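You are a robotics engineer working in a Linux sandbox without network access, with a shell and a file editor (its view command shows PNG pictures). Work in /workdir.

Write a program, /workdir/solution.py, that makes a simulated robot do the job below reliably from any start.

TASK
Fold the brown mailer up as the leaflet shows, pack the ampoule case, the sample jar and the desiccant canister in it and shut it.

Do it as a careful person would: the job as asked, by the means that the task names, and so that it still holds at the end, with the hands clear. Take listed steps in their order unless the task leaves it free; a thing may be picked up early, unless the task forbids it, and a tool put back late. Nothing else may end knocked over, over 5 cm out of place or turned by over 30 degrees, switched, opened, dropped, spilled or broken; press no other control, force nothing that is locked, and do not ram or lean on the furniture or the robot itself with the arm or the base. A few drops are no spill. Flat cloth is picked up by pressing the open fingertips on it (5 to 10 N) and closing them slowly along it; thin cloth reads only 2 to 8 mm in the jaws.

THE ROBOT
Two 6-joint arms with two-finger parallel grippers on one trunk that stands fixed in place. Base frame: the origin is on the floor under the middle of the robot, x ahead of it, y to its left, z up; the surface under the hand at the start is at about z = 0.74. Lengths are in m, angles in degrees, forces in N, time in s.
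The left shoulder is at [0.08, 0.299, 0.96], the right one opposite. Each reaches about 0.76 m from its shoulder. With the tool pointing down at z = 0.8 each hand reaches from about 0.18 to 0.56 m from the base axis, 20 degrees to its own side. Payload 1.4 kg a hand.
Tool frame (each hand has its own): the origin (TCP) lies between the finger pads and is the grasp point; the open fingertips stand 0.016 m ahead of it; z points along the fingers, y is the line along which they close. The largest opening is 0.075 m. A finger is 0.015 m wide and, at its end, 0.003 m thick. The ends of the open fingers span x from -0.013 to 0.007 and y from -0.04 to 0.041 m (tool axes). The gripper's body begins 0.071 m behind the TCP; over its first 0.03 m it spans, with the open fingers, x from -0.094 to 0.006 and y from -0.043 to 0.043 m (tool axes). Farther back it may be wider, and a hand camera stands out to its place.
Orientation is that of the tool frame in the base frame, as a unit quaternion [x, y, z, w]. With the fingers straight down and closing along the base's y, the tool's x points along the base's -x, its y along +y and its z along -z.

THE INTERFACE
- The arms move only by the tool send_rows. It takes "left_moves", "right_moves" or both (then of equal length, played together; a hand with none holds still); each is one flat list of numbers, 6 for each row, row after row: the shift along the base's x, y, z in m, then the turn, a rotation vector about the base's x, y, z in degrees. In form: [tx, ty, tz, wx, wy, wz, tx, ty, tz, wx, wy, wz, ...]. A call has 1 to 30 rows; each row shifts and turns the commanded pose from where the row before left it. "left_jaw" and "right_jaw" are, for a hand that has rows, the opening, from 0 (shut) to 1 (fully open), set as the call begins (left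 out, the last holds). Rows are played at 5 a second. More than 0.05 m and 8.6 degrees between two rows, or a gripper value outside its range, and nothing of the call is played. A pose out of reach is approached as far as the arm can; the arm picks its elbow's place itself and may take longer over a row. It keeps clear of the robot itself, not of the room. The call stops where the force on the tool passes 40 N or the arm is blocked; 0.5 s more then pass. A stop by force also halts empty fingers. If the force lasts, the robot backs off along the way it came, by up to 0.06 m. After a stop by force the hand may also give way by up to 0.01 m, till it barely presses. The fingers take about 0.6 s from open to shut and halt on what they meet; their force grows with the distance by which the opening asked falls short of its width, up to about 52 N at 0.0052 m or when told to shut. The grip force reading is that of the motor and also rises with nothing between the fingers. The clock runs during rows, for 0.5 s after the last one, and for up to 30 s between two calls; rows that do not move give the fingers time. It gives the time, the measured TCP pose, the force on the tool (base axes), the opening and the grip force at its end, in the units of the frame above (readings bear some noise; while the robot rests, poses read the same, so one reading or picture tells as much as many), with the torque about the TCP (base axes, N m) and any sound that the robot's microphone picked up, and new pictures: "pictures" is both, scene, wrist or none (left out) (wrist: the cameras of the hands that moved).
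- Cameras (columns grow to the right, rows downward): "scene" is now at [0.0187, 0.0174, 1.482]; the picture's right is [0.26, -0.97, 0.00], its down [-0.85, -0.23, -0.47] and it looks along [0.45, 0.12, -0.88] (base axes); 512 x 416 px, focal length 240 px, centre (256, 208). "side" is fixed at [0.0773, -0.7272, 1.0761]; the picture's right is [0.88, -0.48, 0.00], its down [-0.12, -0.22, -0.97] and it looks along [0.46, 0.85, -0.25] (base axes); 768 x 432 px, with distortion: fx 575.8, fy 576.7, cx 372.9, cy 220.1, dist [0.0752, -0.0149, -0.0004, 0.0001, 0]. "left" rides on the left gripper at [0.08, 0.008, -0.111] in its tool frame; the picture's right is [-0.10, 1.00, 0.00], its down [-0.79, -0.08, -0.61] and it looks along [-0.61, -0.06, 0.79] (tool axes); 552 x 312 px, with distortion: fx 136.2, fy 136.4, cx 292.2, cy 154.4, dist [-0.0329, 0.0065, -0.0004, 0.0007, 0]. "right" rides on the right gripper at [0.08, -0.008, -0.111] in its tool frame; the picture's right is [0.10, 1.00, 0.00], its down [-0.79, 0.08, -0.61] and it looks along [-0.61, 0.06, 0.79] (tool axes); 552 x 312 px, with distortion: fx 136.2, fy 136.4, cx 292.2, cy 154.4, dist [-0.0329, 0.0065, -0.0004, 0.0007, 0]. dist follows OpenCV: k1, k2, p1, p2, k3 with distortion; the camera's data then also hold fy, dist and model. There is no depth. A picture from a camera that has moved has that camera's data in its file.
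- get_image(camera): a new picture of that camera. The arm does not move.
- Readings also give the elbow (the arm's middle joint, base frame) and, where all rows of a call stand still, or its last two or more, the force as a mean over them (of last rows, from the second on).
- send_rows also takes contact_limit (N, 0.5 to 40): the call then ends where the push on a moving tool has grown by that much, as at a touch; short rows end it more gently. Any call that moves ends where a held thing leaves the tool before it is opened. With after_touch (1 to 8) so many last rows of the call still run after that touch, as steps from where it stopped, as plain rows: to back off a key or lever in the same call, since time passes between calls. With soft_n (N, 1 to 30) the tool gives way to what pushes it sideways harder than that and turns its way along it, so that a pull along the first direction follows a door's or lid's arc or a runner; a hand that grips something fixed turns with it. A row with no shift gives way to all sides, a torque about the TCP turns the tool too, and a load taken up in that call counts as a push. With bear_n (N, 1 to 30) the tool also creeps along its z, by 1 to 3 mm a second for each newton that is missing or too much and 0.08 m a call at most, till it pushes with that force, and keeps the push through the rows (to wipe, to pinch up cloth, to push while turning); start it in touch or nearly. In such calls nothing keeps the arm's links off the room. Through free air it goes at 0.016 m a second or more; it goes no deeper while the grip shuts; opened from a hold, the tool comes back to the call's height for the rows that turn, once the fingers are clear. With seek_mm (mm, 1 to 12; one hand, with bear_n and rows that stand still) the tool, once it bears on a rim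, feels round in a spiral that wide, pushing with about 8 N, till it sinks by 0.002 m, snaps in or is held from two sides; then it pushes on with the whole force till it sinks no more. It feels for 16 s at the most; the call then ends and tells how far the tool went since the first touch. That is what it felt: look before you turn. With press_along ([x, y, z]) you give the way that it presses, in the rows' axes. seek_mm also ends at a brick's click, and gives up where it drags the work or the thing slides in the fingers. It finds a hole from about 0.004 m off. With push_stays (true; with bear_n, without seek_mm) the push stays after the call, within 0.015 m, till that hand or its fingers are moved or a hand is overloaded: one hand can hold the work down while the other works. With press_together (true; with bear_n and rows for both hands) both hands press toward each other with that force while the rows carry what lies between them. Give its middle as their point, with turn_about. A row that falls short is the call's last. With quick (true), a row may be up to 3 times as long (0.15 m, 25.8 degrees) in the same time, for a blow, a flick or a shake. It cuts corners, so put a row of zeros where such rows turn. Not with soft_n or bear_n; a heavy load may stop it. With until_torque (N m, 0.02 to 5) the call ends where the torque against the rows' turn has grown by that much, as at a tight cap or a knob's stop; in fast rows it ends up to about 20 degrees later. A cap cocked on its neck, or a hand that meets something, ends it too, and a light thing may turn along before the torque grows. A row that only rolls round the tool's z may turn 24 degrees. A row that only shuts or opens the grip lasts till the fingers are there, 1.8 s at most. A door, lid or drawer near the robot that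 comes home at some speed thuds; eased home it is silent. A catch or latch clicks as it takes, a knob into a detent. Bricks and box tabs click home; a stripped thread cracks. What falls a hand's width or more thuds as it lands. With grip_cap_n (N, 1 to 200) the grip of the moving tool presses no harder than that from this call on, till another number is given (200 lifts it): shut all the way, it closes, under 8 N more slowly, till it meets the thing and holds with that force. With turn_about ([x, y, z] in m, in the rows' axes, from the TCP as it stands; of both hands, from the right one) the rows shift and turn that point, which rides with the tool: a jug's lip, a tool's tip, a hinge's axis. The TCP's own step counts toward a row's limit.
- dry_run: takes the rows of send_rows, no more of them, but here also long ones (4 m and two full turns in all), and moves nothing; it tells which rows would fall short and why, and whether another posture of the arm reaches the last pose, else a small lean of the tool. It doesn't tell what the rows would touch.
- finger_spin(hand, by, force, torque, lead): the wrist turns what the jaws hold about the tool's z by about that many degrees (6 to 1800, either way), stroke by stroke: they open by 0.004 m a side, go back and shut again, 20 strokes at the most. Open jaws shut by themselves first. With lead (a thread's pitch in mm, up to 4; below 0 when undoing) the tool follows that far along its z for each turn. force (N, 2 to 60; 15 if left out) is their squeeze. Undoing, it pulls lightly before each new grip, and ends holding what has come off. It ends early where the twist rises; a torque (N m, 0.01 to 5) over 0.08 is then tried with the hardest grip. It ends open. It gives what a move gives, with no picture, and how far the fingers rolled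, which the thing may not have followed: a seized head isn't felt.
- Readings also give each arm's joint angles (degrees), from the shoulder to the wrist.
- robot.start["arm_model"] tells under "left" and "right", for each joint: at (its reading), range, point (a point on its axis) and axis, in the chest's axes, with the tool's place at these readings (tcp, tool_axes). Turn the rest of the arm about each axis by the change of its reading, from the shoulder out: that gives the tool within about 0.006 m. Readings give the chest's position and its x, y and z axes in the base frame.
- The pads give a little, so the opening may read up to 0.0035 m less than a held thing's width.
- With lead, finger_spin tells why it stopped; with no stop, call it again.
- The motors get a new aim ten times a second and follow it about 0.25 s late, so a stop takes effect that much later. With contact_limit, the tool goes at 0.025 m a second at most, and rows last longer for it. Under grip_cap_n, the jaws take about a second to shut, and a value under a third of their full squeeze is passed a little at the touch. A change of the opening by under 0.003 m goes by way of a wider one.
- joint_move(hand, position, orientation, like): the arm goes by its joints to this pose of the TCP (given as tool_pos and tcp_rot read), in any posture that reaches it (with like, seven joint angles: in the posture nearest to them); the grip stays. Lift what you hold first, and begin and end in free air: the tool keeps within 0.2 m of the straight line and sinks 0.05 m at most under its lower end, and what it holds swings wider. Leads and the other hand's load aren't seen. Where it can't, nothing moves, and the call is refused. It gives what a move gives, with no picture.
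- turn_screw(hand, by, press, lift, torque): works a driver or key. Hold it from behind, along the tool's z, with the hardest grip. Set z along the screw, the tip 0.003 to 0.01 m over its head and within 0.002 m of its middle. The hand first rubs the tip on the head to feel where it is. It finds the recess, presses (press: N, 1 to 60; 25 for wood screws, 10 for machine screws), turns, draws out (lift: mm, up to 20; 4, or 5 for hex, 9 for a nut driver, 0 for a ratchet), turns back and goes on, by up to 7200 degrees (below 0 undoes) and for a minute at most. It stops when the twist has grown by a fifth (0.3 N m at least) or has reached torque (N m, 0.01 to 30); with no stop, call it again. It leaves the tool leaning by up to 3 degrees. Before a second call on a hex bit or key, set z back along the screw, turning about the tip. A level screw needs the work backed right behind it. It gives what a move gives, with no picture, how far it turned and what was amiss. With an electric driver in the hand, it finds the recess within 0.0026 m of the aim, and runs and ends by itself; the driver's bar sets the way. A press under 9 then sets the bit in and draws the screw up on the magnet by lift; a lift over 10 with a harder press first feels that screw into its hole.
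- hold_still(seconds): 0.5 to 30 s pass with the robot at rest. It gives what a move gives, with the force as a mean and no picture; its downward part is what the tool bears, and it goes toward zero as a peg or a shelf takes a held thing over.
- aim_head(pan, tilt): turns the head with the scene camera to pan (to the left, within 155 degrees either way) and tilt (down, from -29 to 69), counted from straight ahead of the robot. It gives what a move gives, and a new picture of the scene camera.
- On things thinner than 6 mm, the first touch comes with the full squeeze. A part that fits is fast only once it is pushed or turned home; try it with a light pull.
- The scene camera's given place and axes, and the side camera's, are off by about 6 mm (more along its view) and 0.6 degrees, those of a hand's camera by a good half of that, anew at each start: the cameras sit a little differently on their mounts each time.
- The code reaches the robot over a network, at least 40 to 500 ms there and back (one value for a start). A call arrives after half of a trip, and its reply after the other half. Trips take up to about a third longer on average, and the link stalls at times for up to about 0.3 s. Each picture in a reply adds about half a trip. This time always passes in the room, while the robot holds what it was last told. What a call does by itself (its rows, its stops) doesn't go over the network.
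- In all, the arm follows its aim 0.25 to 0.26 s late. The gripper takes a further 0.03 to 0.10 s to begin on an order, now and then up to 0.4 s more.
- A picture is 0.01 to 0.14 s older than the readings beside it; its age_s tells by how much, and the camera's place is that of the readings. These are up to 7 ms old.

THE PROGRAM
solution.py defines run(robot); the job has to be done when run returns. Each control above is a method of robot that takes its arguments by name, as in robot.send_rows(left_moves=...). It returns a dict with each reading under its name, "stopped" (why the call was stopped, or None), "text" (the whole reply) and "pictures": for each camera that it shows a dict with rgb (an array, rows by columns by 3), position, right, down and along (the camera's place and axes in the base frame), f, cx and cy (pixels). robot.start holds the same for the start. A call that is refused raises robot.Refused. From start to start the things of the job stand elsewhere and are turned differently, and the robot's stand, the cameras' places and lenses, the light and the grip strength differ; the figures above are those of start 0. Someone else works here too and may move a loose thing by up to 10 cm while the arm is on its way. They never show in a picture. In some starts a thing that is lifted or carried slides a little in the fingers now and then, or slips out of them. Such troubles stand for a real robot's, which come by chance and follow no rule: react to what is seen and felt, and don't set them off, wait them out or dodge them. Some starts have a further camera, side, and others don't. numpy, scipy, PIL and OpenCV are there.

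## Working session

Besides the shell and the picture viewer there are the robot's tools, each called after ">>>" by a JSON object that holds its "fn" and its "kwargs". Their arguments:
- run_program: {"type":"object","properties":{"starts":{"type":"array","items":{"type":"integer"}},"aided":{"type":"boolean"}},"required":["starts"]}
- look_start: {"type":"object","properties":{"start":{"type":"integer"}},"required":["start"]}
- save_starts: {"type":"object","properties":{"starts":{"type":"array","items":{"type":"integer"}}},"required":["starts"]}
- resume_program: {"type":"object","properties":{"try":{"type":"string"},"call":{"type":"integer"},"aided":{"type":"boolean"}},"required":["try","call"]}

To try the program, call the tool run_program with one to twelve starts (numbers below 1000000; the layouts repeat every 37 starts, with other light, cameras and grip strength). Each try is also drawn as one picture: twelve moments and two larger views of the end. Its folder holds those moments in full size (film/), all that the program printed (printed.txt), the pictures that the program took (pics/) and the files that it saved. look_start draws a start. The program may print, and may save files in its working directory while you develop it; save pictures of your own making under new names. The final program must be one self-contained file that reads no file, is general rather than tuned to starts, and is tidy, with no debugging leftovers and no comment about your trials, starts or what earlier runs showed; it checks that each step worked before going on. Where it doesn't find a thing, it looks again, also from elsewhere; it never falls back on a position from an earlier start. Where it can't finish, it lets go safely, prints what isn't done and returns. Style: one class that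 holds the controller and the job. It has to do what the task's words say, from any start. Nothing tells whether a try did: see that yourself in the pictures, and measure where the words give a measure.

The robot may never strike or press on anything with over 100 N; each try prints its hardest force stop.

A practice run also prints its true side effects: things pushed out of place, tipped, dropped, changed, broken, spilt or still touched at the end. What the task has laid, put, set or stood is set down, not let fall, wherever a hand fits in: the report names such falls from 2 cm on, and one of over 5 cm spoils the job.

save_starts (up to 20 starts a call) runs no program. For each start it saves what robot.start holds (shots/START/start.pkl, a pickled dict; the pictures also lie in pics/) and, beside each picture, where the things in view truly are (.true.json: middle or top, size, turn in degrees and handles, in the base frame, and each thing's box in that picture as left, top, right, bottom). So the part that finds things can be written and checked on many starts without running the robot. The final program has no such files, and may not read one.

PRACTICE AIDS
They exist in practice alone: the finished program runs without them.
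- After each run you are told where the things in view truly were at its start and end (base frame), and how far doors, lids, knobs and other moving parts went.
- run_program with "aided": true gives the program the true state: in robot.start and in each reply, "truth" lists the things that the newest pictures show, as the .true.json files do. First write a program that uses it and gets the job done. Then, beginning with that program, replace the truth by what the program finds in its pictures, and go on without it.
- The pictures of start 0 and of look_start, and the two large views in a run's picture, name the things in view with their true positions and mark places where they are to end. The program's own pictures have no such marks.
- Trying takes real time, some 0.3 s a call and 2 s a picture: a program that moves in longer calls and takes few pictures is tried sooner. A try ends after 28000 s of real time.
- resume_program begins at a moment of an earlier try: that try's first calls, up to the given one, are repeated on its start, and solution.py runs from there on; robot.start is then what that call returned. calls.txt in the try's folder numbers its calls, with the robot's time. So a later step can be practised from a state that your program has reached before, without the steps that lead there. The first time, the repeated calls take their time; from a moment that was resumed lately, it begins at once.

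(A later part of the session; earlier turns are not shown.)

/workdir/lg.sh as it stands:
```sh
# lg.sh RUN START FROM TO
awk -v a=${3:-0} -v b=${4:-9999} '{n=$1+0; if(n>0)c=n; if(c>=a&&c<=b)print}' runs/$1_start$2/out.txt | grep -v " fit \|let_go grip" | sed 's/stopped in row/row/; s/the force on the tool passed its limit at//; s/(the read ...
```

>>> {"fn": "resume_program", "kwargs": {"try": "066_start32", "call": 58, "aided": true}}

```text
start 32: the program ran to its end; ended at 291 s after 31 calls; force stops 1, the hardest at 40 N; side effects: none; picture: runs/067_start32/film.png
truly, at the start (base frame, m): brown mailer middle [0.421, 0.021, 0.741], turned -73.0 degrees; ampoule case middle [0.439, -0.334, 0.749], turned 146.0 degrees; brown mailer inside top [0.425, 0.022, 0.743], turned -73.0 degrees; sample jar middle [0.526, 0.402, 0.752], turned 171.0 degrees; desiccant canister middle [0.417, 0.345, 0.748], turned -171.0 degrees; brown mailer left inner wall middle [0.365, 0.199, 0.741], turned to 0.0 degrees (shut 90.0, open 0.0); brown mailer left wall top middle [0.375, 0.169, 0.741], turned to 0.0 degrees (shut 90.0, open 0.0); brown mailer front wall middle [0.342, -0.004, 0.741], turned to 0.0 degrees (shut 90.0, open 0.0); brown mailer left outer wall middle [0.384, 0.138, 0.741], turned to -0.0 degrees (shut 90.0, open 0.0); brown mailer left front ear middle [0.309, 0.105, 0.741], turned to -0.0 degrees (shut 90.0, open 0.0); brown mailer right front ear middle [0.377, -0.112, 0.741], turned to -0.0 degrees (shut 90.0, open 0.0); brown mailer left back ear middle [0.465, 0.154, 0.741], turned to 0.0 degrees (shut 90.0, open 0.0); brown mailer right outer wall middle [0.457, -0.096, 0.741], turned to -0.0 degrees (shut 90.0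, open 0.0); brown mailer right wall top middle [0.467, -0.127, 0.741], turned to 0.0 degrees (shut 90.0, open 0.0); brown mailer left lid wing middle [0.547, 0.169, 0.741], turned to 0.0 degrees (shut 90.0, open 0.0); brown mailer right inner wall middle [0.477, -0.157, 0.741], turned to 0.0 degrees (shut 90.0, open 0.0)
truly, at the end (base frame, m): brown mailer middle [0.411, 0.113, 0.741], turned -180.0 degrees; ampoule case middle [0.439, -0.334, 0.749], turned 146.0 degrees; brown mailer inside top [0.411, 0.109, 0.743], turned -180.0 degrees; sample jar middle [0.526, 0.402, 0.752], turned 171.0 degrees; desiccant canister middle [0.417, 0.345, 0.748], turned -171.0 degrees; brown mailer tuck flap middle [0.412, -0.043, 0.888], turned to -1.2 degrees (shut 90.0, open 0.0); brown mailer right front ear middle [0.303, 0.18, 0.77], turned to -42.8 degrees (shut 90.0, open 0.0); brown mailer front wall middle [0.41, 0.165, 0.77], turned to 93.8 degrees (shut 90.0, open 0.0); brown mailer right lid wing middle [0.308, 0.013, 0.835], turned to 0.1 degrees (shut 90.0, open 0.0); brown mailer left front ear middle [0.518, 0.181, 0.77], turned to -42.7 degrees (shut 90.0, open 0.0); brown mailer lid middle [0.411, 0.014, 0.835], turned to -41.3 degrees (shut 90.0, open 0.0); brown mailer right outer wall middle [0.288, 0.112, 0.742], turned to 0.1 degrees (shut 90.0, open 0.0); brown mailer right wall top middle [0.256, 0.112, 0.742], turned to 0.1 degrees (shut 90.0, open 0.0); brown mailer back wall middle [0.411, 0.056, 0.771], turned to 84.3 degrees (shut 90.0, open 0.0); brown mailer right inner wall middle [0.224, 0.112, 0.742], turned to 0.0 degrees (shut 90.0, open 0.0); brown mailer right back ear middle [0.299, 0.046, 0.768], turned to -22.6 degrees (shut 90.0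, open 0.0)
truly, parts that move: brown mailer left inner wall turns from 90 (shut) to 0 (open) degrees: 0 at the start, 0 to 0 on the way, -0 at the end; brown mailer left wall top turns from 90 (shut) to 0 (open) degrees: 0 at the start, 0 to 0.4 on the way, 0.2 at the end; brown mailer front wall turns from 90 (shut) to 0 (open) degrees: 0 at the start, 0 to 160.1 on the way, 93.8 at the end; brown mailer left outer wall turns from 90 (shut) to 0 (open) degrees: -0 at the start, -0 to 2.6 on the way, 0 at the end; brown mailer left front ear turns from 90 (shut) to 0 (open) degrees: -0 at the start, -75.5 to 0.1 on the way, -42.7 at the end; brown mailer right front ear turns from 90 (shut) to 0 (open) degrees: -0 at the start, -75.5 to 0.1 on the way, -42.8 at the end; brown mailer left back ear turns from 90 (shut) to 0 (open) degrees: 0 at the start, -44.7 to 0.4 on the way, -22.6 at the end; brown mailer right outer wall turns from 90 (shut) to 0 (open) degrees: -0 at the start, -0 to 2.8 on the way, 0.1 at the end
The mailer is folded, packed and shut.
```

>>> {"fn": "resume_program", "kwargs": {"try": "066_start12", "call": 201, "aided": true}}

```text
start 12: the program ran to its end; ended at 526 s after 22 calls; force stops 0; side effects: none; picture: runs/068_start12/film.png
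truly, at the start (base frame, m): brown mailer middle [0.525, -0.029, 0.741], turned 143.0 degrees; ampoule case middle [0.301, -0.314, 0.749], turned 127.0 degrees; brown mailer inside top [0.522, -0.032, 0.743], turned 143.0 degrees; sample jar middle [0.588, 0.229, 0.752], turned -6.0 degrees; desiccant canister middle [0.645, 0.071, 0.748], turned 145.0 degrees; brown mailer right inner wall middle [0.376, 0.084, 0.741], turned to -0.0 degrees (shut 90.0, open 0.0); brown mailer right wall top middle [0.402, 0.065, 0.741], turned to -0.0 degrees (shut 90.0, open 0.0); brown mailer right lid wing middle [0.343, -0.098, 0.741], turned to 0.0 degrees (shut 90.0, open 0.0); brown mailer right outer wall middle [0.427, 0.045, 0.741], turned to -0.0 degrees (shut 90.0, open 0.0); brown mailer right back ear middle [0.385, -0.025, 0.741], turned to 0.0 degrees (shut 90.0, open 0.0); brown mailer tuck flap middle [0.378, -0.222, 0.741], turned to -0.0 degrees (shut 90.0, open 0.0); brown mailer lid middle [0.425, -0.16, 0.741], turned to -0.0 degrees (shut 90.0, open 0.0); brown mailer right front ear middle [0.484, 0.105, 0.741], turned to -0.0 degrees (shut 90.0, open 0.0); brown mailer back wall middle [0.474, -0.095, 0.741], turned to -0.0 degrees (shut 90.0, open 0.0); brown mailer left lid wing middle [0.507, -0.223, 0.741], turned to 0.0 degrees (shut 90.0, open 0.0); brown mailer front wall middle [0.575, 0.037, 0.741], turned to 0.0 degrees (shut 90.0, open 0.0)
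truly, at the end (base frame, m): brown mailer middle [0.45, -0.042, 0.741], turned -93.0 degrees; ampoule case middle [0.322, -0.485, 0.749], turned 145.0 degrees; brown mailer inside top [0.454, -0.042, 0.743], turned -93.0 degrees; sample jar middle [0.588, 0.229, 0.752], turned -6.0 degrees; desiccant canister middle [0.628, 0.171, 0.748], turned -174.0 degrees; brown mailer right inner wall middle [0.443, -0.147, 0.802], turned to 51.5 degrees (shut 90.0, open 0.0); brown mailer right wall top middle [0.442, -0.174, 0.787], turned to 56.7 degrees (shut 90.0, open 0.0); brown mailer right back ear middle [0.476, -0.136, 0.77], turned to 83.9 degrees (shut 90.0, open 0.0); brown mailer right lid wing middle [0.542, -0.151, 0.832], turned to -1.5 degrees (shut 90.0, open 0.0); brown mailer right outer wall middle [0.443, -0.155, 0.763], turned to 46.6 degrees (shut 90.0, open 0.0); brown mailer left front ear middle [0.425, 0.049, 0.769], turned to 91.2 degrees (shut 90.0, open 0.0); brown mailer right front ear middle [0.414, -0.131, 0.769], turned to 86.5 degrees (shut 90.0, open 0.0); brown mailer left back ear middle [0.487, 0.047, 0.77], turned to 87.8 degrees (shut 90.0, open 0.0); brown mailer front wall middle [0.396, -0.038, 0.77], turned to 89.8 degrees (shut 90.0, open 0.0); brown mailer back wall middle [0.505, -0.045, 0.771], turned to 86.7 degrees (shut 90.0, open 0.0); brown mailer lid middle [0.548, -0.047, 0.832], turned to -48.1 degrees (shut 90.0, open 0.0)
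truly, parts that move: brown mailer right inner wall turns from 90 (shut) to 0 (open) degrees: -0 at the start, -0 to 93.3 on the way, 51.5 at the end; brown mailer right wall top turns from 90 (shut) to 0 (open) degrees: -0 at the start, -0 to 99.3 on the way, 56.7 at the end; brown mailer right lid wing turns from 90 (shut) to 0 (open) degrees: 0 at the start, -1.5 to 2.8 on the way, -1.5 at the end; brown mailer right outer wall turns from 90 (shut) to 0 (open) degrees: -0 at the start, -5.2 to 90.4 on the way, 46.6 at the end; brown mailer right back ear turns from 90 (shut) to 0 (open) degrees: 0 at the start, -73.2 to 159.8 on the way, 83.9 at the end; brown mailer tuck flap turns from 90 (shut) to 0 (open) degrees: -0 at the start, -3.2 to 2.1 on the way, -1 at the end; brown mailer lid turns from 90 (shut) to 0 (open) degrees: -0 at the start, -83.4 to 13.8 on the way, -48.1 at the end; brown mailer right front ear turns from 90 (shut) to 0 (open) degrees: -0 at the start, -76.9 to 148.2 on the way, 86.5 at the end
```

>>> {"fn": "resume_program", "kwargs": {"try": "066_start0", "call": 289, "aided": true}}

```text
start 0: the program ran to its end; ended at 836 s after 44 calls; force stops 0; side effects: ampoule case was let fall 4 cm into its place; picture: runs/069_start0/film.png
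truly, at the start (base frame, m): brown mailer middle [0.449, 0.107, 0.742], turned -72.0 degrees; ampoule case middle [0.337, -0.204, 0.749], turned 98.0 degrees; brown mailer inside top [0.453, 0.108, 0.743], turned -72.0 degrees; sample jar middle [0.33, 0.352, 0.752], turned -32.0 degrees; desiccant canister middle [0.508, 0.336, 0.748], turned 88.0 degrees; brown mailer right front ear middle [0.407, -0.026, 0.741], turned to -0.0 degrees (shut 90.0, open 0.0); brown mailer front wall middle [0.371, 0.082, 0.741], turned to 0.0 degrees (shut 90.0, open 0.0); brown mailer left inner wall middle [0.391, 0.285, 0.742], turned to 0.0 degrees (shut 90.0, open 0.0); brown mailer left wall top middle [0.401, 0.254, 0.742], turned to -0.0 degrees (shut 90.0, open 0.0); brown mailer left front ear middle [0.336, 0.19, 0.741], turned to -0.0 degrees (shut 90.0, open 0.0); brown mailer right outer wall middle [0.487, -0.009, 0.742], turned to 0.0 degrees (shut 90.0, open 0.0); brown mailer left outer wall middle [0.411, 0.224, 0.742], turned to -0.0 degrees (shut 90.0, open 0.0); brown mailer right wall top middle [0.497, -0.04, 0.742], turned to 0.0 degrees (shut 90.0, open 0.0); brown mailer right inner wall middle [0.507, -0.07, 0.742], turned to 0.0 degrees (shut 90.0, open 0.0); brown mailer left back ear middle [0.492, 0.241, 0.742], turned to 0.0 degrees (shut 90.0, open 0.0); brown mailer right back ear middle [0.562, 0.025, 0.742], turned to 0.0 degrees (shut 90.0, open 0.0)
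truly, at the end (base frame, m): brown mailer middle [0.384, -0.025, 0.741], turned -91.0 degrees; ampoule case middle [0.406, -0.136, 0.749], turned -1.0 degrees; brown mailer inside top [0.388, -0.025, 0.743], turned -91.0 degrees; sample jar middle [0.416, -0.044, 0.755], turned -61.0 degrees; desiccant canister middle [0.417, -0.083, 0.751], turned 62.0 degrees; brown mailer right lid wing middle [0.46, -0.122, 0.85], turned to 51.4 degrees (shut 90.0, open 0.0); brown mailer right wall top middle [0.381, -0.115, 0.8], turned to 85.8 degrees (shut 90.0, open 0.0); brown mailer left lid wing middle [0.463, 0.065, 0.851], turned to 60.6 degrees (shut 90.0, open 0.0); brown mailer left wall top middle [0.386, 0.065, 0.8], turned to 80.8 degrees (shut 90.0, open 0.0); brown mailer right front ear middle [0.351, -0.114, 0.769], turned to 89.5 degrees (shut 90.0, open 0.0); brown mailer right outer wall middle [0.381, -0.119, 0.771], turned to 89.5 degrees (shut 90.0, open 0.0); brown mailer right inner wall middle [0.382, -0.111, 0.772], turned to 93.5 degrees (shut 90.0, open 0.0); brown mailer right back ear middle [0.412, -0.116, 0.77], turned to 89.5 degrees (shut 90.0, open 0.0); brown mailer left front ear middle [0.356, 0.066, 0.769], turned to 89.5 degrees (shut 90.0, open 0.0); brown mailer left outer wall middle [0.386, 0.068, 0.771], turned to 89.6 degrees (shut 90.0, open 0.0); brown mailer left inner wall middle [0.386, 0.061, 0.772], turned to 98.4 degrees (shut 90.0, open 0.0)
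truly, parts that move: brown mailer right front ear turns from 90 (shut) to 0 (open) degrees: -0 at the start, -75.3 to 152.8 on the way, 89.5 at the end; brown mailer front wall turns from 90 (shut) to 0 (open) degrees: 0 at the start, 0 to 160 on the way, 90.1 at the end; brown mailer left inner wall turns from 90 (shut) to 0 (open) degrees: 0 at the start, 0 to 109.9 on the way, 98.4 at the end; brown mailer left wall top turns from 90 (shut) to 0 (open) degrees: -0 at the start, -0.1 to 99.4 on the way, 80.8 at the end; brown mailer left front ear turns from 90 (shut) to 0 (open) degrees: -0 at the start, -75.3 to 162.9 on the way, 89.5 at the end; brown mailer right outer wall turns from 90 (shut) to 0 (open) degrees: 0 at the start, -3.8 to 90.4 on the way, 89.5 at the end; brown mailer left outer wall turns from 90 (shut) to 0 (open) degrees: -0 at the start, -0 to 90.4 on the way, 89.6 at the end; brown mailer right wall top turns from 90 (shut) to 0 (open) degrees: 0 at the start, 0 to 99.2 on the way, 85.8 at the end
Gave up: could not manage the wings. Not done: folding the wings, shutting the lid.
```

```bash
cd /workdir; W=170 sh lg.sh 067 32; W=150 sh lg.sh 068 12 | grep -v "hold_floor\|leave_floor"; W=400 sh lg.sh 069 0 | sed 's/ \(cas\|jar\|can\)=[^ ]*//g' | cut -c1-170 | head -24
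```

```text
RESYNC right -1,0,-2
== stage 3 call 58 t=200
-- the back wall call 58 t=200 cpu=0
59 under_lid/fly L 30,-22,75 e0,0,0 F0,0,1 R 32,285,50 e2,0,0 F1,1,0 front=96 Lfe=-43 lid=14 Rfe=-43 tuck=1 M=415,97,179/0 cas=439,-334,9,146/0 jar=526,402,12,171/0 can=4
60 under_lid/press L 28,-20,5 e-2,2,2 F0,0,-15 front=94
61 under_lid R 33,248,6 e3,-2,-2 F1,2,1 
62 fold_back R 26,94,137 e-4,2,-3 F2,0,1 back=15 lid=83 tuck=3
63 fold_back R 30,235,59 e0,1,2 F1,0,-1 back=0 lid=39 tuck=1
64 STOP fold_back row 6 (left hand):  40 N 
65 fold_back L 31,-29,5 e1,-7,2 F0,1,-17 lid=46 tuck=0 M=411,111,-179/0
66 fold_back R 21,105,28 e-9,1,1 F1,-5,1 back=9 lid=64
66 fold_back R 21,105,28 e-9,1,1 F1,-5,1 
67 overfold/bend R 21,100,34 e-9,9,-5 F1,-6,3 back=15 lid=68
68 overfold/bend R 21,80,54 e-9,0,7 F1,-7,2 back=39 lid=73
69 overfold/bend R 22,72,57 e-8,17,3 F-2,-19,-4 back=45 lid=72 tuck=-4 M=412,113,-180/0
70 overfold/bend R 21,25,73 e-9,-21,20 F2,-7,-2 back=103 lid=-9
71 overfold/bend R 25,15,49 e-5,-5,8 F1,-4,-6 back=116 lid=-28 tuck=-2 M=411,113,-180/0
72 overfold R 25,10,43 e-5,-5,5 F1,-4,-9 back=124 lid=-40
73 overfold R 30,2,32 e0,-8,-2 F1,-11,-23 back=139 Lbe=-7 lid=-61 Rbe=-7 tuck=-1
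75 overfold R 30,0,29 e0,-10,-4 F2,-9,-23 back=145 Lbe=-23 lid=-70 Rbe=-23
77 overfold R 31,0,27 e1,-10,-6 F2,-9,-24 back=147 Lbe=-29 lid=-73 Rbe=-29
80 overfold R 34,76,37 e4,4,-7 F0,-1,0 back=84 Lbe=-23 lid=-41 Rbe=-23
81 fold_back R 34,293,53 e4,3,-7 F-1,-1,0 
82 fold_back/release L 27,-27,77 e-3,-5,-6 F1,0,3 
85 settle r -1,0,-2 l 0,-1,0 
88 SEE 402,112,-179 err -9,-1,1 back=85(84) Lbe=-60 Rbe=-25 lid=-43(-41) tuck=1(-1) front=92(94) s:262/262/269 l:207/209/334 r:56/57/257 2.9s 
!! The mailer is folded, packed and shut.
END call 89 t=291 cpu=4 
RESYNC left 1,0,2
205 roll_side/fly R 225,0,46 e-2,0,-3 F1,-1,2 Rout=20
206 roll_side R 98,2,98 e-2,2,1 F-1,0,0 Rbe=89 Rfe=89 Rinn=5 Rout=84 Rrim=6
207 roll_side R 98,3,96 e-6,3,6 F0,0,0 g19 Rbe=90 Rfe=90 Rout=90
208 roll_side R 107,1,86 e-5,1,1 F0,0,0 g38 
209 roll_side R 112,1,83 e-5,1,2 F0,0,0 g56 
210 roll_side R 67,-1,46 e-1,-1,-2 F-2,1,-3 g56 Rinn=10 Rrim=87
211 roll_side R 72,-1,26 e1,-1,-1 F-1,1,-3 g50 Rinn=29 Rrim=99
212 roll_side R 75,-1,21 e-1,-1,2 F0,1,-4 g38 Rinn=43
213 squeeze_side R 79,1,19 e-3,1,5 F0,1,-2 g36 Rinn=49
214 squeeze_side grip 20.8 Rinn=82 Rrim=83
   ff 18.6 gap 20.8
215 squeeze_side grip 20.6 Rinn=83 Rrim=82
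   ff 11.1 gap 20.6
216 squeeze_side R 85,2,4 e-5,2,0 F4,0,-16 g20 back=86 Rbe=89 Rfe=89 Rinn=93 Rout=89 Rrim=77
   ff 8.2 gap 19.5
217 squeeze_side R 85,1,4 e-5,1,1 F1,1,-1 g20 
218 squeeze_side grip 30.3 Rinn=86 Rrim=80
219 roll_side/release R 86,-3,69 e-4,-3,-4 F1,0,1 g30 Rfe=87 Rinn=52 Rout=60 Rrim=58 Rwin=-2
221 lock_side/fly R 88,0,85 e-2,0,-3 F0,0,0 Rout=52 Rrim=57 M=451,-42,-93/0
222 lock_side/press R 88,-1,60 e-2,-1,-3 F0,0,-22 Rbe=85 Rfe=86 Rinn=57 Rout=48 Rrim=63 M=450,-42,-93/0
223 lock_side/release R 90,1,94 e0,1,1 F-1,1,-1 back=87 Rbe=84 Rinn=52 Rout=47 Rrim=57
END call 223 t=526 cpu=1 
== stage 7 call 289 t=700
-- the wings call 289 t=700 cpu=0
290 crease_wings/fly L -157,108,103 e-3,4,2 F1,2,-1 g44 R 155,99,101 e1,-5,0 F-1,1,0 g44 back=89 front=99 Lbe=90 Lfe=90 Linn=98 Lout=90 Lrim=81 Lwin=-2 lid=-54 Rrim=86 Rw
291 crease_wings L -107,106,97 e-1,2,-4 F0,-1,0 g44 R 104,100,102 e-2,-4,2 F1,-1,0 g44 lid=-50 Rbe=90 M=435,92,-95/16
292 crease_wings L -101,96,104 e1,1,-5 F-1,-1,0 R 101,96,109 e-1,0,0 F0,0,-1 lid=-48 M=433,92,-96/0
293 crease_wings L -96,90,110 e1,-1,-5 F-1,-1,1 R 75,85,120 e0,-3,2 F0,1,-1 
294 crease_wings L -74,88,116 e0,1,-2 F0,-1,1 R 98,88,117 e2,-2,2 F-1,1,-1 
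295 crease_wings L -97,89,111 e-2,-1,-5 F0,-1,0 R 94,87,116 e0,-3,0 F-1,1,0 
296 crease_wings grip 30.0 30.0 
297 crease_wings L -121,69,139 e-1,3,-4 F0,-1,1 g30 R 119,66,145 e0,0,2 F-1,2,-2 g30 front=90
298 fold_wings/stand_by L -170,-7,127 e0,0,-3 F0,0,1 g30 R 176,6,133 e1,-1,3 F0,1,-2 g30 Rout=90
298 SEARCH 450,95,-97
298 SEE 437,94,-96 err 4,2,0 Lwin=-3(-2) Rwin=-1(-1) lid=-49 s:314/336/379 l:164/179/354 r:122/140/335 3.4s 
-- the wings call 298 t=725 cpu=4
299 crease_wings/fly L -155,104,89 e-1,0,-11 F0,-1,1 g44 R 156,102,101 e2,-2,1 F-1,1,0 g44 Rinn=94
300 crease_wings L -104,105,93 e2,0,-7 F-1,-2,0 g44 R 108,101,101 e2,-3,1 F-1,0,0 g44 
301 crease_wings L -101,98,106 e1,2,-2 F0,-1,-1 g2 R 105,99,110 e3,2,2 F-1,0,-2 g2 Lwin=22 lid=-49 Rwin=25 M=437,93,-96/1
302 crease_wings L -93,93,110 e3,2,-4 F-2,-2,2 g2 R 73,83,126 e-2,-6,8 F2,-1,-1 g2 Lwin=51 lid=-48 Rwin=105 M=433,95,-99/0
303 crease_wings L -75,88,113 e-1,-1,-4 F0,-1,1 g2 R 99,92,117 e3,1,3 F-1,1,-1 g2 Lwin=108 lid=-46 Rwin=52 M=430,93,-95/3
304 crease_wings L -98,91,111 e-3,0,-5 F0,-1,0 g2 R 94,92,119 e0,1,3 F0,0,-1 g2 back=85 Lwin=55 Rwin=56 M=431,94,-95/4
305 crease_wings grip 30.3 30.2 back=89 lid=-45 M=431,94,-95/0
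306 crease_wings L -121,69,139 e-2,2,-3 F0,0,-1 g30 R 119,65,141 e0,-2,-1 F0,0,0 g30 
307 SEE 435,96,-95 err 4,2,0 Lwin=55(55) Rwin=57(56) lid=-45 s:303/333/377 l:148/154/374 r:135/158/346 2.0s 
-- the wings call 307 t=755 cpu=7
```

```bash
cd /workdir; W=400 sh lg.sh 069 0 307 | sed 's/ \(cas\|jar\|can\)=[^ ]*//g' | cut -c1-170
```

```text
307 SEE 435,96,-95 err 4,2,0 Lwin=55(55) Rwin=57(56) lid=-45 s:303/333/377 l:148/154/374 r:135/158/346 2.0s 
-- the wings call 307 t=755 cpu=7
309 pinch_wings L -51,95,102 e14,-6,-1 F1,0,0 g52 R 52,90,114 e-13,-11,11 F-2,1,0 g52 Lwin=87 lid=-42 Rwin=90 M=424,57,-99/0
310 pinch_wings L -49,96,101 e8,-4,-3 F2,0,0 g32 R 51,93,111 e-6,-7,6 F-3,1,0 g40 Lwin=83 Rwin=91 M=424,60,-100/0
311 pinch_wings grip 0.0 40.4 Lwin=59 lid=-43 Rwin=92 M=422,62,-99/0
312 pinch_wings L -74,98,106 e-2,3,-4 F0,0,1 g47 R 71,93,109 e-1,-2,-1 F-1,1,1 g47 lid=-38 Rwin=61 M=404,58,-89/0
313 pinch_wings L -139,93,111 e-2,1,-2 F1,1,0 g47 R 136,89,113 e0,-3,0 F0,1,1 g47 lid=-41 Rfe=90 Rwin=40 M=408,55,-92/0
314 fold_wings/stand_by L -170,-15,127 e-1,0,-3 F0,0,1 g47 R 180,13,131 e1,-3,1 F0,1,-1 g47 Rwin=50
314 SEARCH 425,60,-94
314 SEE 414,58,-92 err 6,3,0 Lwin=60(59) Rwin=119(50) lid=-42(-41) s:263/291/398 l:176/193/369 r:131/152/331 2.7s 
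-- the wings call 314 t=776 cpu=11
316 pinch_wings L -54,95,107 e11,-4,2 F1,-1,-1 g52 R 51,88,112 e-14,-11,7 F0,0,1 g52 Lwin=90 Rwin=85 M=406,23,-96/0
317 pinch_wings L -50,95,107 e7,-3,0 F1,-1,-1 g32 R 50,91,110 e-7,-7,3 F-2,0,0 g39 Lwin=95 Rwin=86 M=406,25,-97/0
318 pinch_wings grip 0.2 39.0 Lwin=72 M=406,26,-97/0
319 pinch_wings L -72,92,105 e0,-1,-6 F-1,-1,-1 g47 R 74,89,111 e2,-4,0 F-1,1,0 g47 Lwin=59 lid=-40 Rwin=67 M=394,16,-91/0
320 pinch_wings L -138,87,111 e-2,-1,-4 F1,2,1 g47 R 135,84,114 e-2,-5,-1 F1,0,1 g47 lid=-41 Rwin=48 M=395,16,-92/0
321 fold_wings/stand_by L -170,-6,127 e-1,0,-3 F0,-1,2 g47 R 175,5,131 e1,-1,1 F0,0,-1 g47 Rwin=51
321 SEARCH 410,20,-93
321 SEE 400,18,-91 err 5,2,1 Lwin=60(59) Rwin=74(51) lid=-41(-41) s:299/328/377 l:144/151/375 r:119/143/328 3.4s 
-- the wings call 321 t=799 cpu=15
323 pinch_wings L -53,93,108 e12,-6,2 F0,-1,-1 g52 R 51,89,112 e-14,-10,6 F0,0,1 g52 Lwin=91 lid=-42 Rwin=85 M=391,-17,-95/0
324 pinch_wings L -51,93,108 e6,-4,1 F2,0,-1 g32 R 51,95,111 e-6,-1,3 F-2,0,0 g36 Lwin=108 lid=-39 Rwin=76 tuck=0 M=395,-11,-94/0
325 pinch_wings grip 0.0 35.4 Lwin=104 lid=-38 Rwin=75 M=395,-8,-95/1
326 pinch_wings L -74,91,106 e-3,-1,-6 F1,1,0 g47 R 72,91,111 e1,-1,-1 F-1,1,1 g47 Lwin=61 lid=-39 Rwin=68 M=383,-25,-91/0
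327 pinch_wings L -139,89,114 e-2,1,-1 F1,0,0 g47 R 135,85,114 e-2,-3,-1 F1,0,0 g47 lid=-40 Rwin=49 M=384,-25,-91/0
328 fold_wings/stand_by L -171,-4,127 e-1,1,-3 F0,0,1 g47 R 174,2,132 e1,-2,2 F0,0,-1 g47 Rwin=51
328 SEARCH 400,-30,-90
328 SEE 389,-22,-92 err 5,3,-1 Lwin=59(61) Rwin=73(51) lid=-40(-40) s:317/348/371 l:178/193/380 r:119/138/330 3.4s 
!! Gave up: could not manage the wings. Not done: folding the wings, shutting the lid.
329 let_go L -214,8,126 e-2,2,-1 F0,-1,1 g47 R 135,10,132 e1,-3,0 F0,1,-1 g47 
END call 333 t=836 cpu=19 
```

```bash
cd /workdir; ls; wc -l p*.py job.py; cat mk.sh; cat solution.py; cat exp.py
```

```text
__pycache__
box.py
cal.pkl
col.py
core.py
dev.py
e1.py
e2.py
e3.py
e4.py
ears.py
ed.py
exp.py
expA.py
fit0.py
geo.py
id1.py
id2.py
id3.py
job.py
kin.py
lab.py
lg.sh
mk.sh
mock.py
mont.py
mont2.py
old
out.txt
p0.py
p1.py
p2.py
p3.py
p4.py
p5.py
p6.py
pics
plot.py
runs
s1.pkl
s2.pkl
s3.pkl
s4.pkl
shots
solution.py
st
start0
steps.py
t1.py
t10.py
t11.py
t12.py
t13.py
t14.py
t15.py
t16.py
t17.py
t18.py
t19.py
t2.py
t20.py
t21.py
t22.py
t23.py
t24.py
t3.py
t4.py
t5.py
t6.py
t7.py
t8.py
t9.py
tr.py
v
   306 p0.py
   284 p1.py
   110 p2.py
    79 p3.py
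   240 p4.py
   260 p5.py
   493 p6.py
    16 plot.py
  1772 job.py
  3560 total
cd /workdir; cat p0.py p1.py p2.py p3.py p4.py p5.py p6.py > job.py
import os,sys; os.environ['OMP_NUM_THREADS']=os.environ['OPENBLAS_NUM_THREADS']='1'; sys.path.insert(0,'/workdir')
import traceback,pickle
import dev,exp
def run(robot):
    cls,state=exp.Exp,None
    if robot.start['time']>1:
        def far(c):
            l=pickle.load(open('/workdir/'+c[0],'rb'))['last']
            return abs(l['time']-robot.start['time'])/100+sum(abs(a-b)*20 for h in dev.HANDS for a,b in zip(l[h+'_tool_pos'],robot.start[h+'_tool_pos']))
        state,cls=min(exp.RESUME,key=far); state='/workdir/'+state
    P=cls(robot,state)
    try: P.work()
    except dev.Stop: pass
    except Exception: P.say(traceback.format_exc()[-900:])
    P.done()
from dev import *
class Exp(Dev):
    only=None
class Back(Dev):
    only=[3]
class Lid(Dev):
    only=[7,8]
    def shut_lid(s):
        s.lower_lid(); s.fold_tuck(); s.stand_by(['right'],190); s.inspect({'lid':(-10,80),'tuck':(30,100)}); s.save()
        s.tuck_in(); s.stand_by(['right'],190); s.inspect({'lid':(40,90),'tuck':(30,110)}); s.expect({'lid':72,'tuck':100}); s.press_lid(); s.release(['left']); s.stand_by(HANDS,190); s.inspect()
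class Lock(Dev):
    def work(s): s.lock_side('right')
    def ff(s,h): s.say('   ff',s.now[h+'_finger_force'],'gap %.1f'%s.gap(h))
    def squeeze_side(s,hand):
        g=-SIDE[hand]
        def astride(gap, z, outward=0, down=0):
            return (g * (94.8 - gap / 2), 0, z), attitude(90, 12), (g * outward, 0, -down)
        s.go(hand, [astride(36, 16, -2, 1), astride(26, 14, 0, 0)], 8, jaw=36, braced=True)
        s.grip([hand], 0, 6, grip_cap_n=22); s.ff(hand)
        s.grip([hand], 0, 5, grip_cap_n=9); s.ff(hand)
        s.go(hand, [astride(10, 14), astride(10, 4, 3, 8), astride(10, 4, 3, 16)], 8, rest=3); s.ff(hand)
        s.go(hand, [astride(10, s.where(hand)[2])], 8)
        s.grip([hand], 30, grip_cap_n=200)
RESUME=[('runs/066_start32/st58.pkl',Back),('runs/066_start0/st289.pkl',Lid),('runs/066_start12/st201.pkl',Lock)]
```

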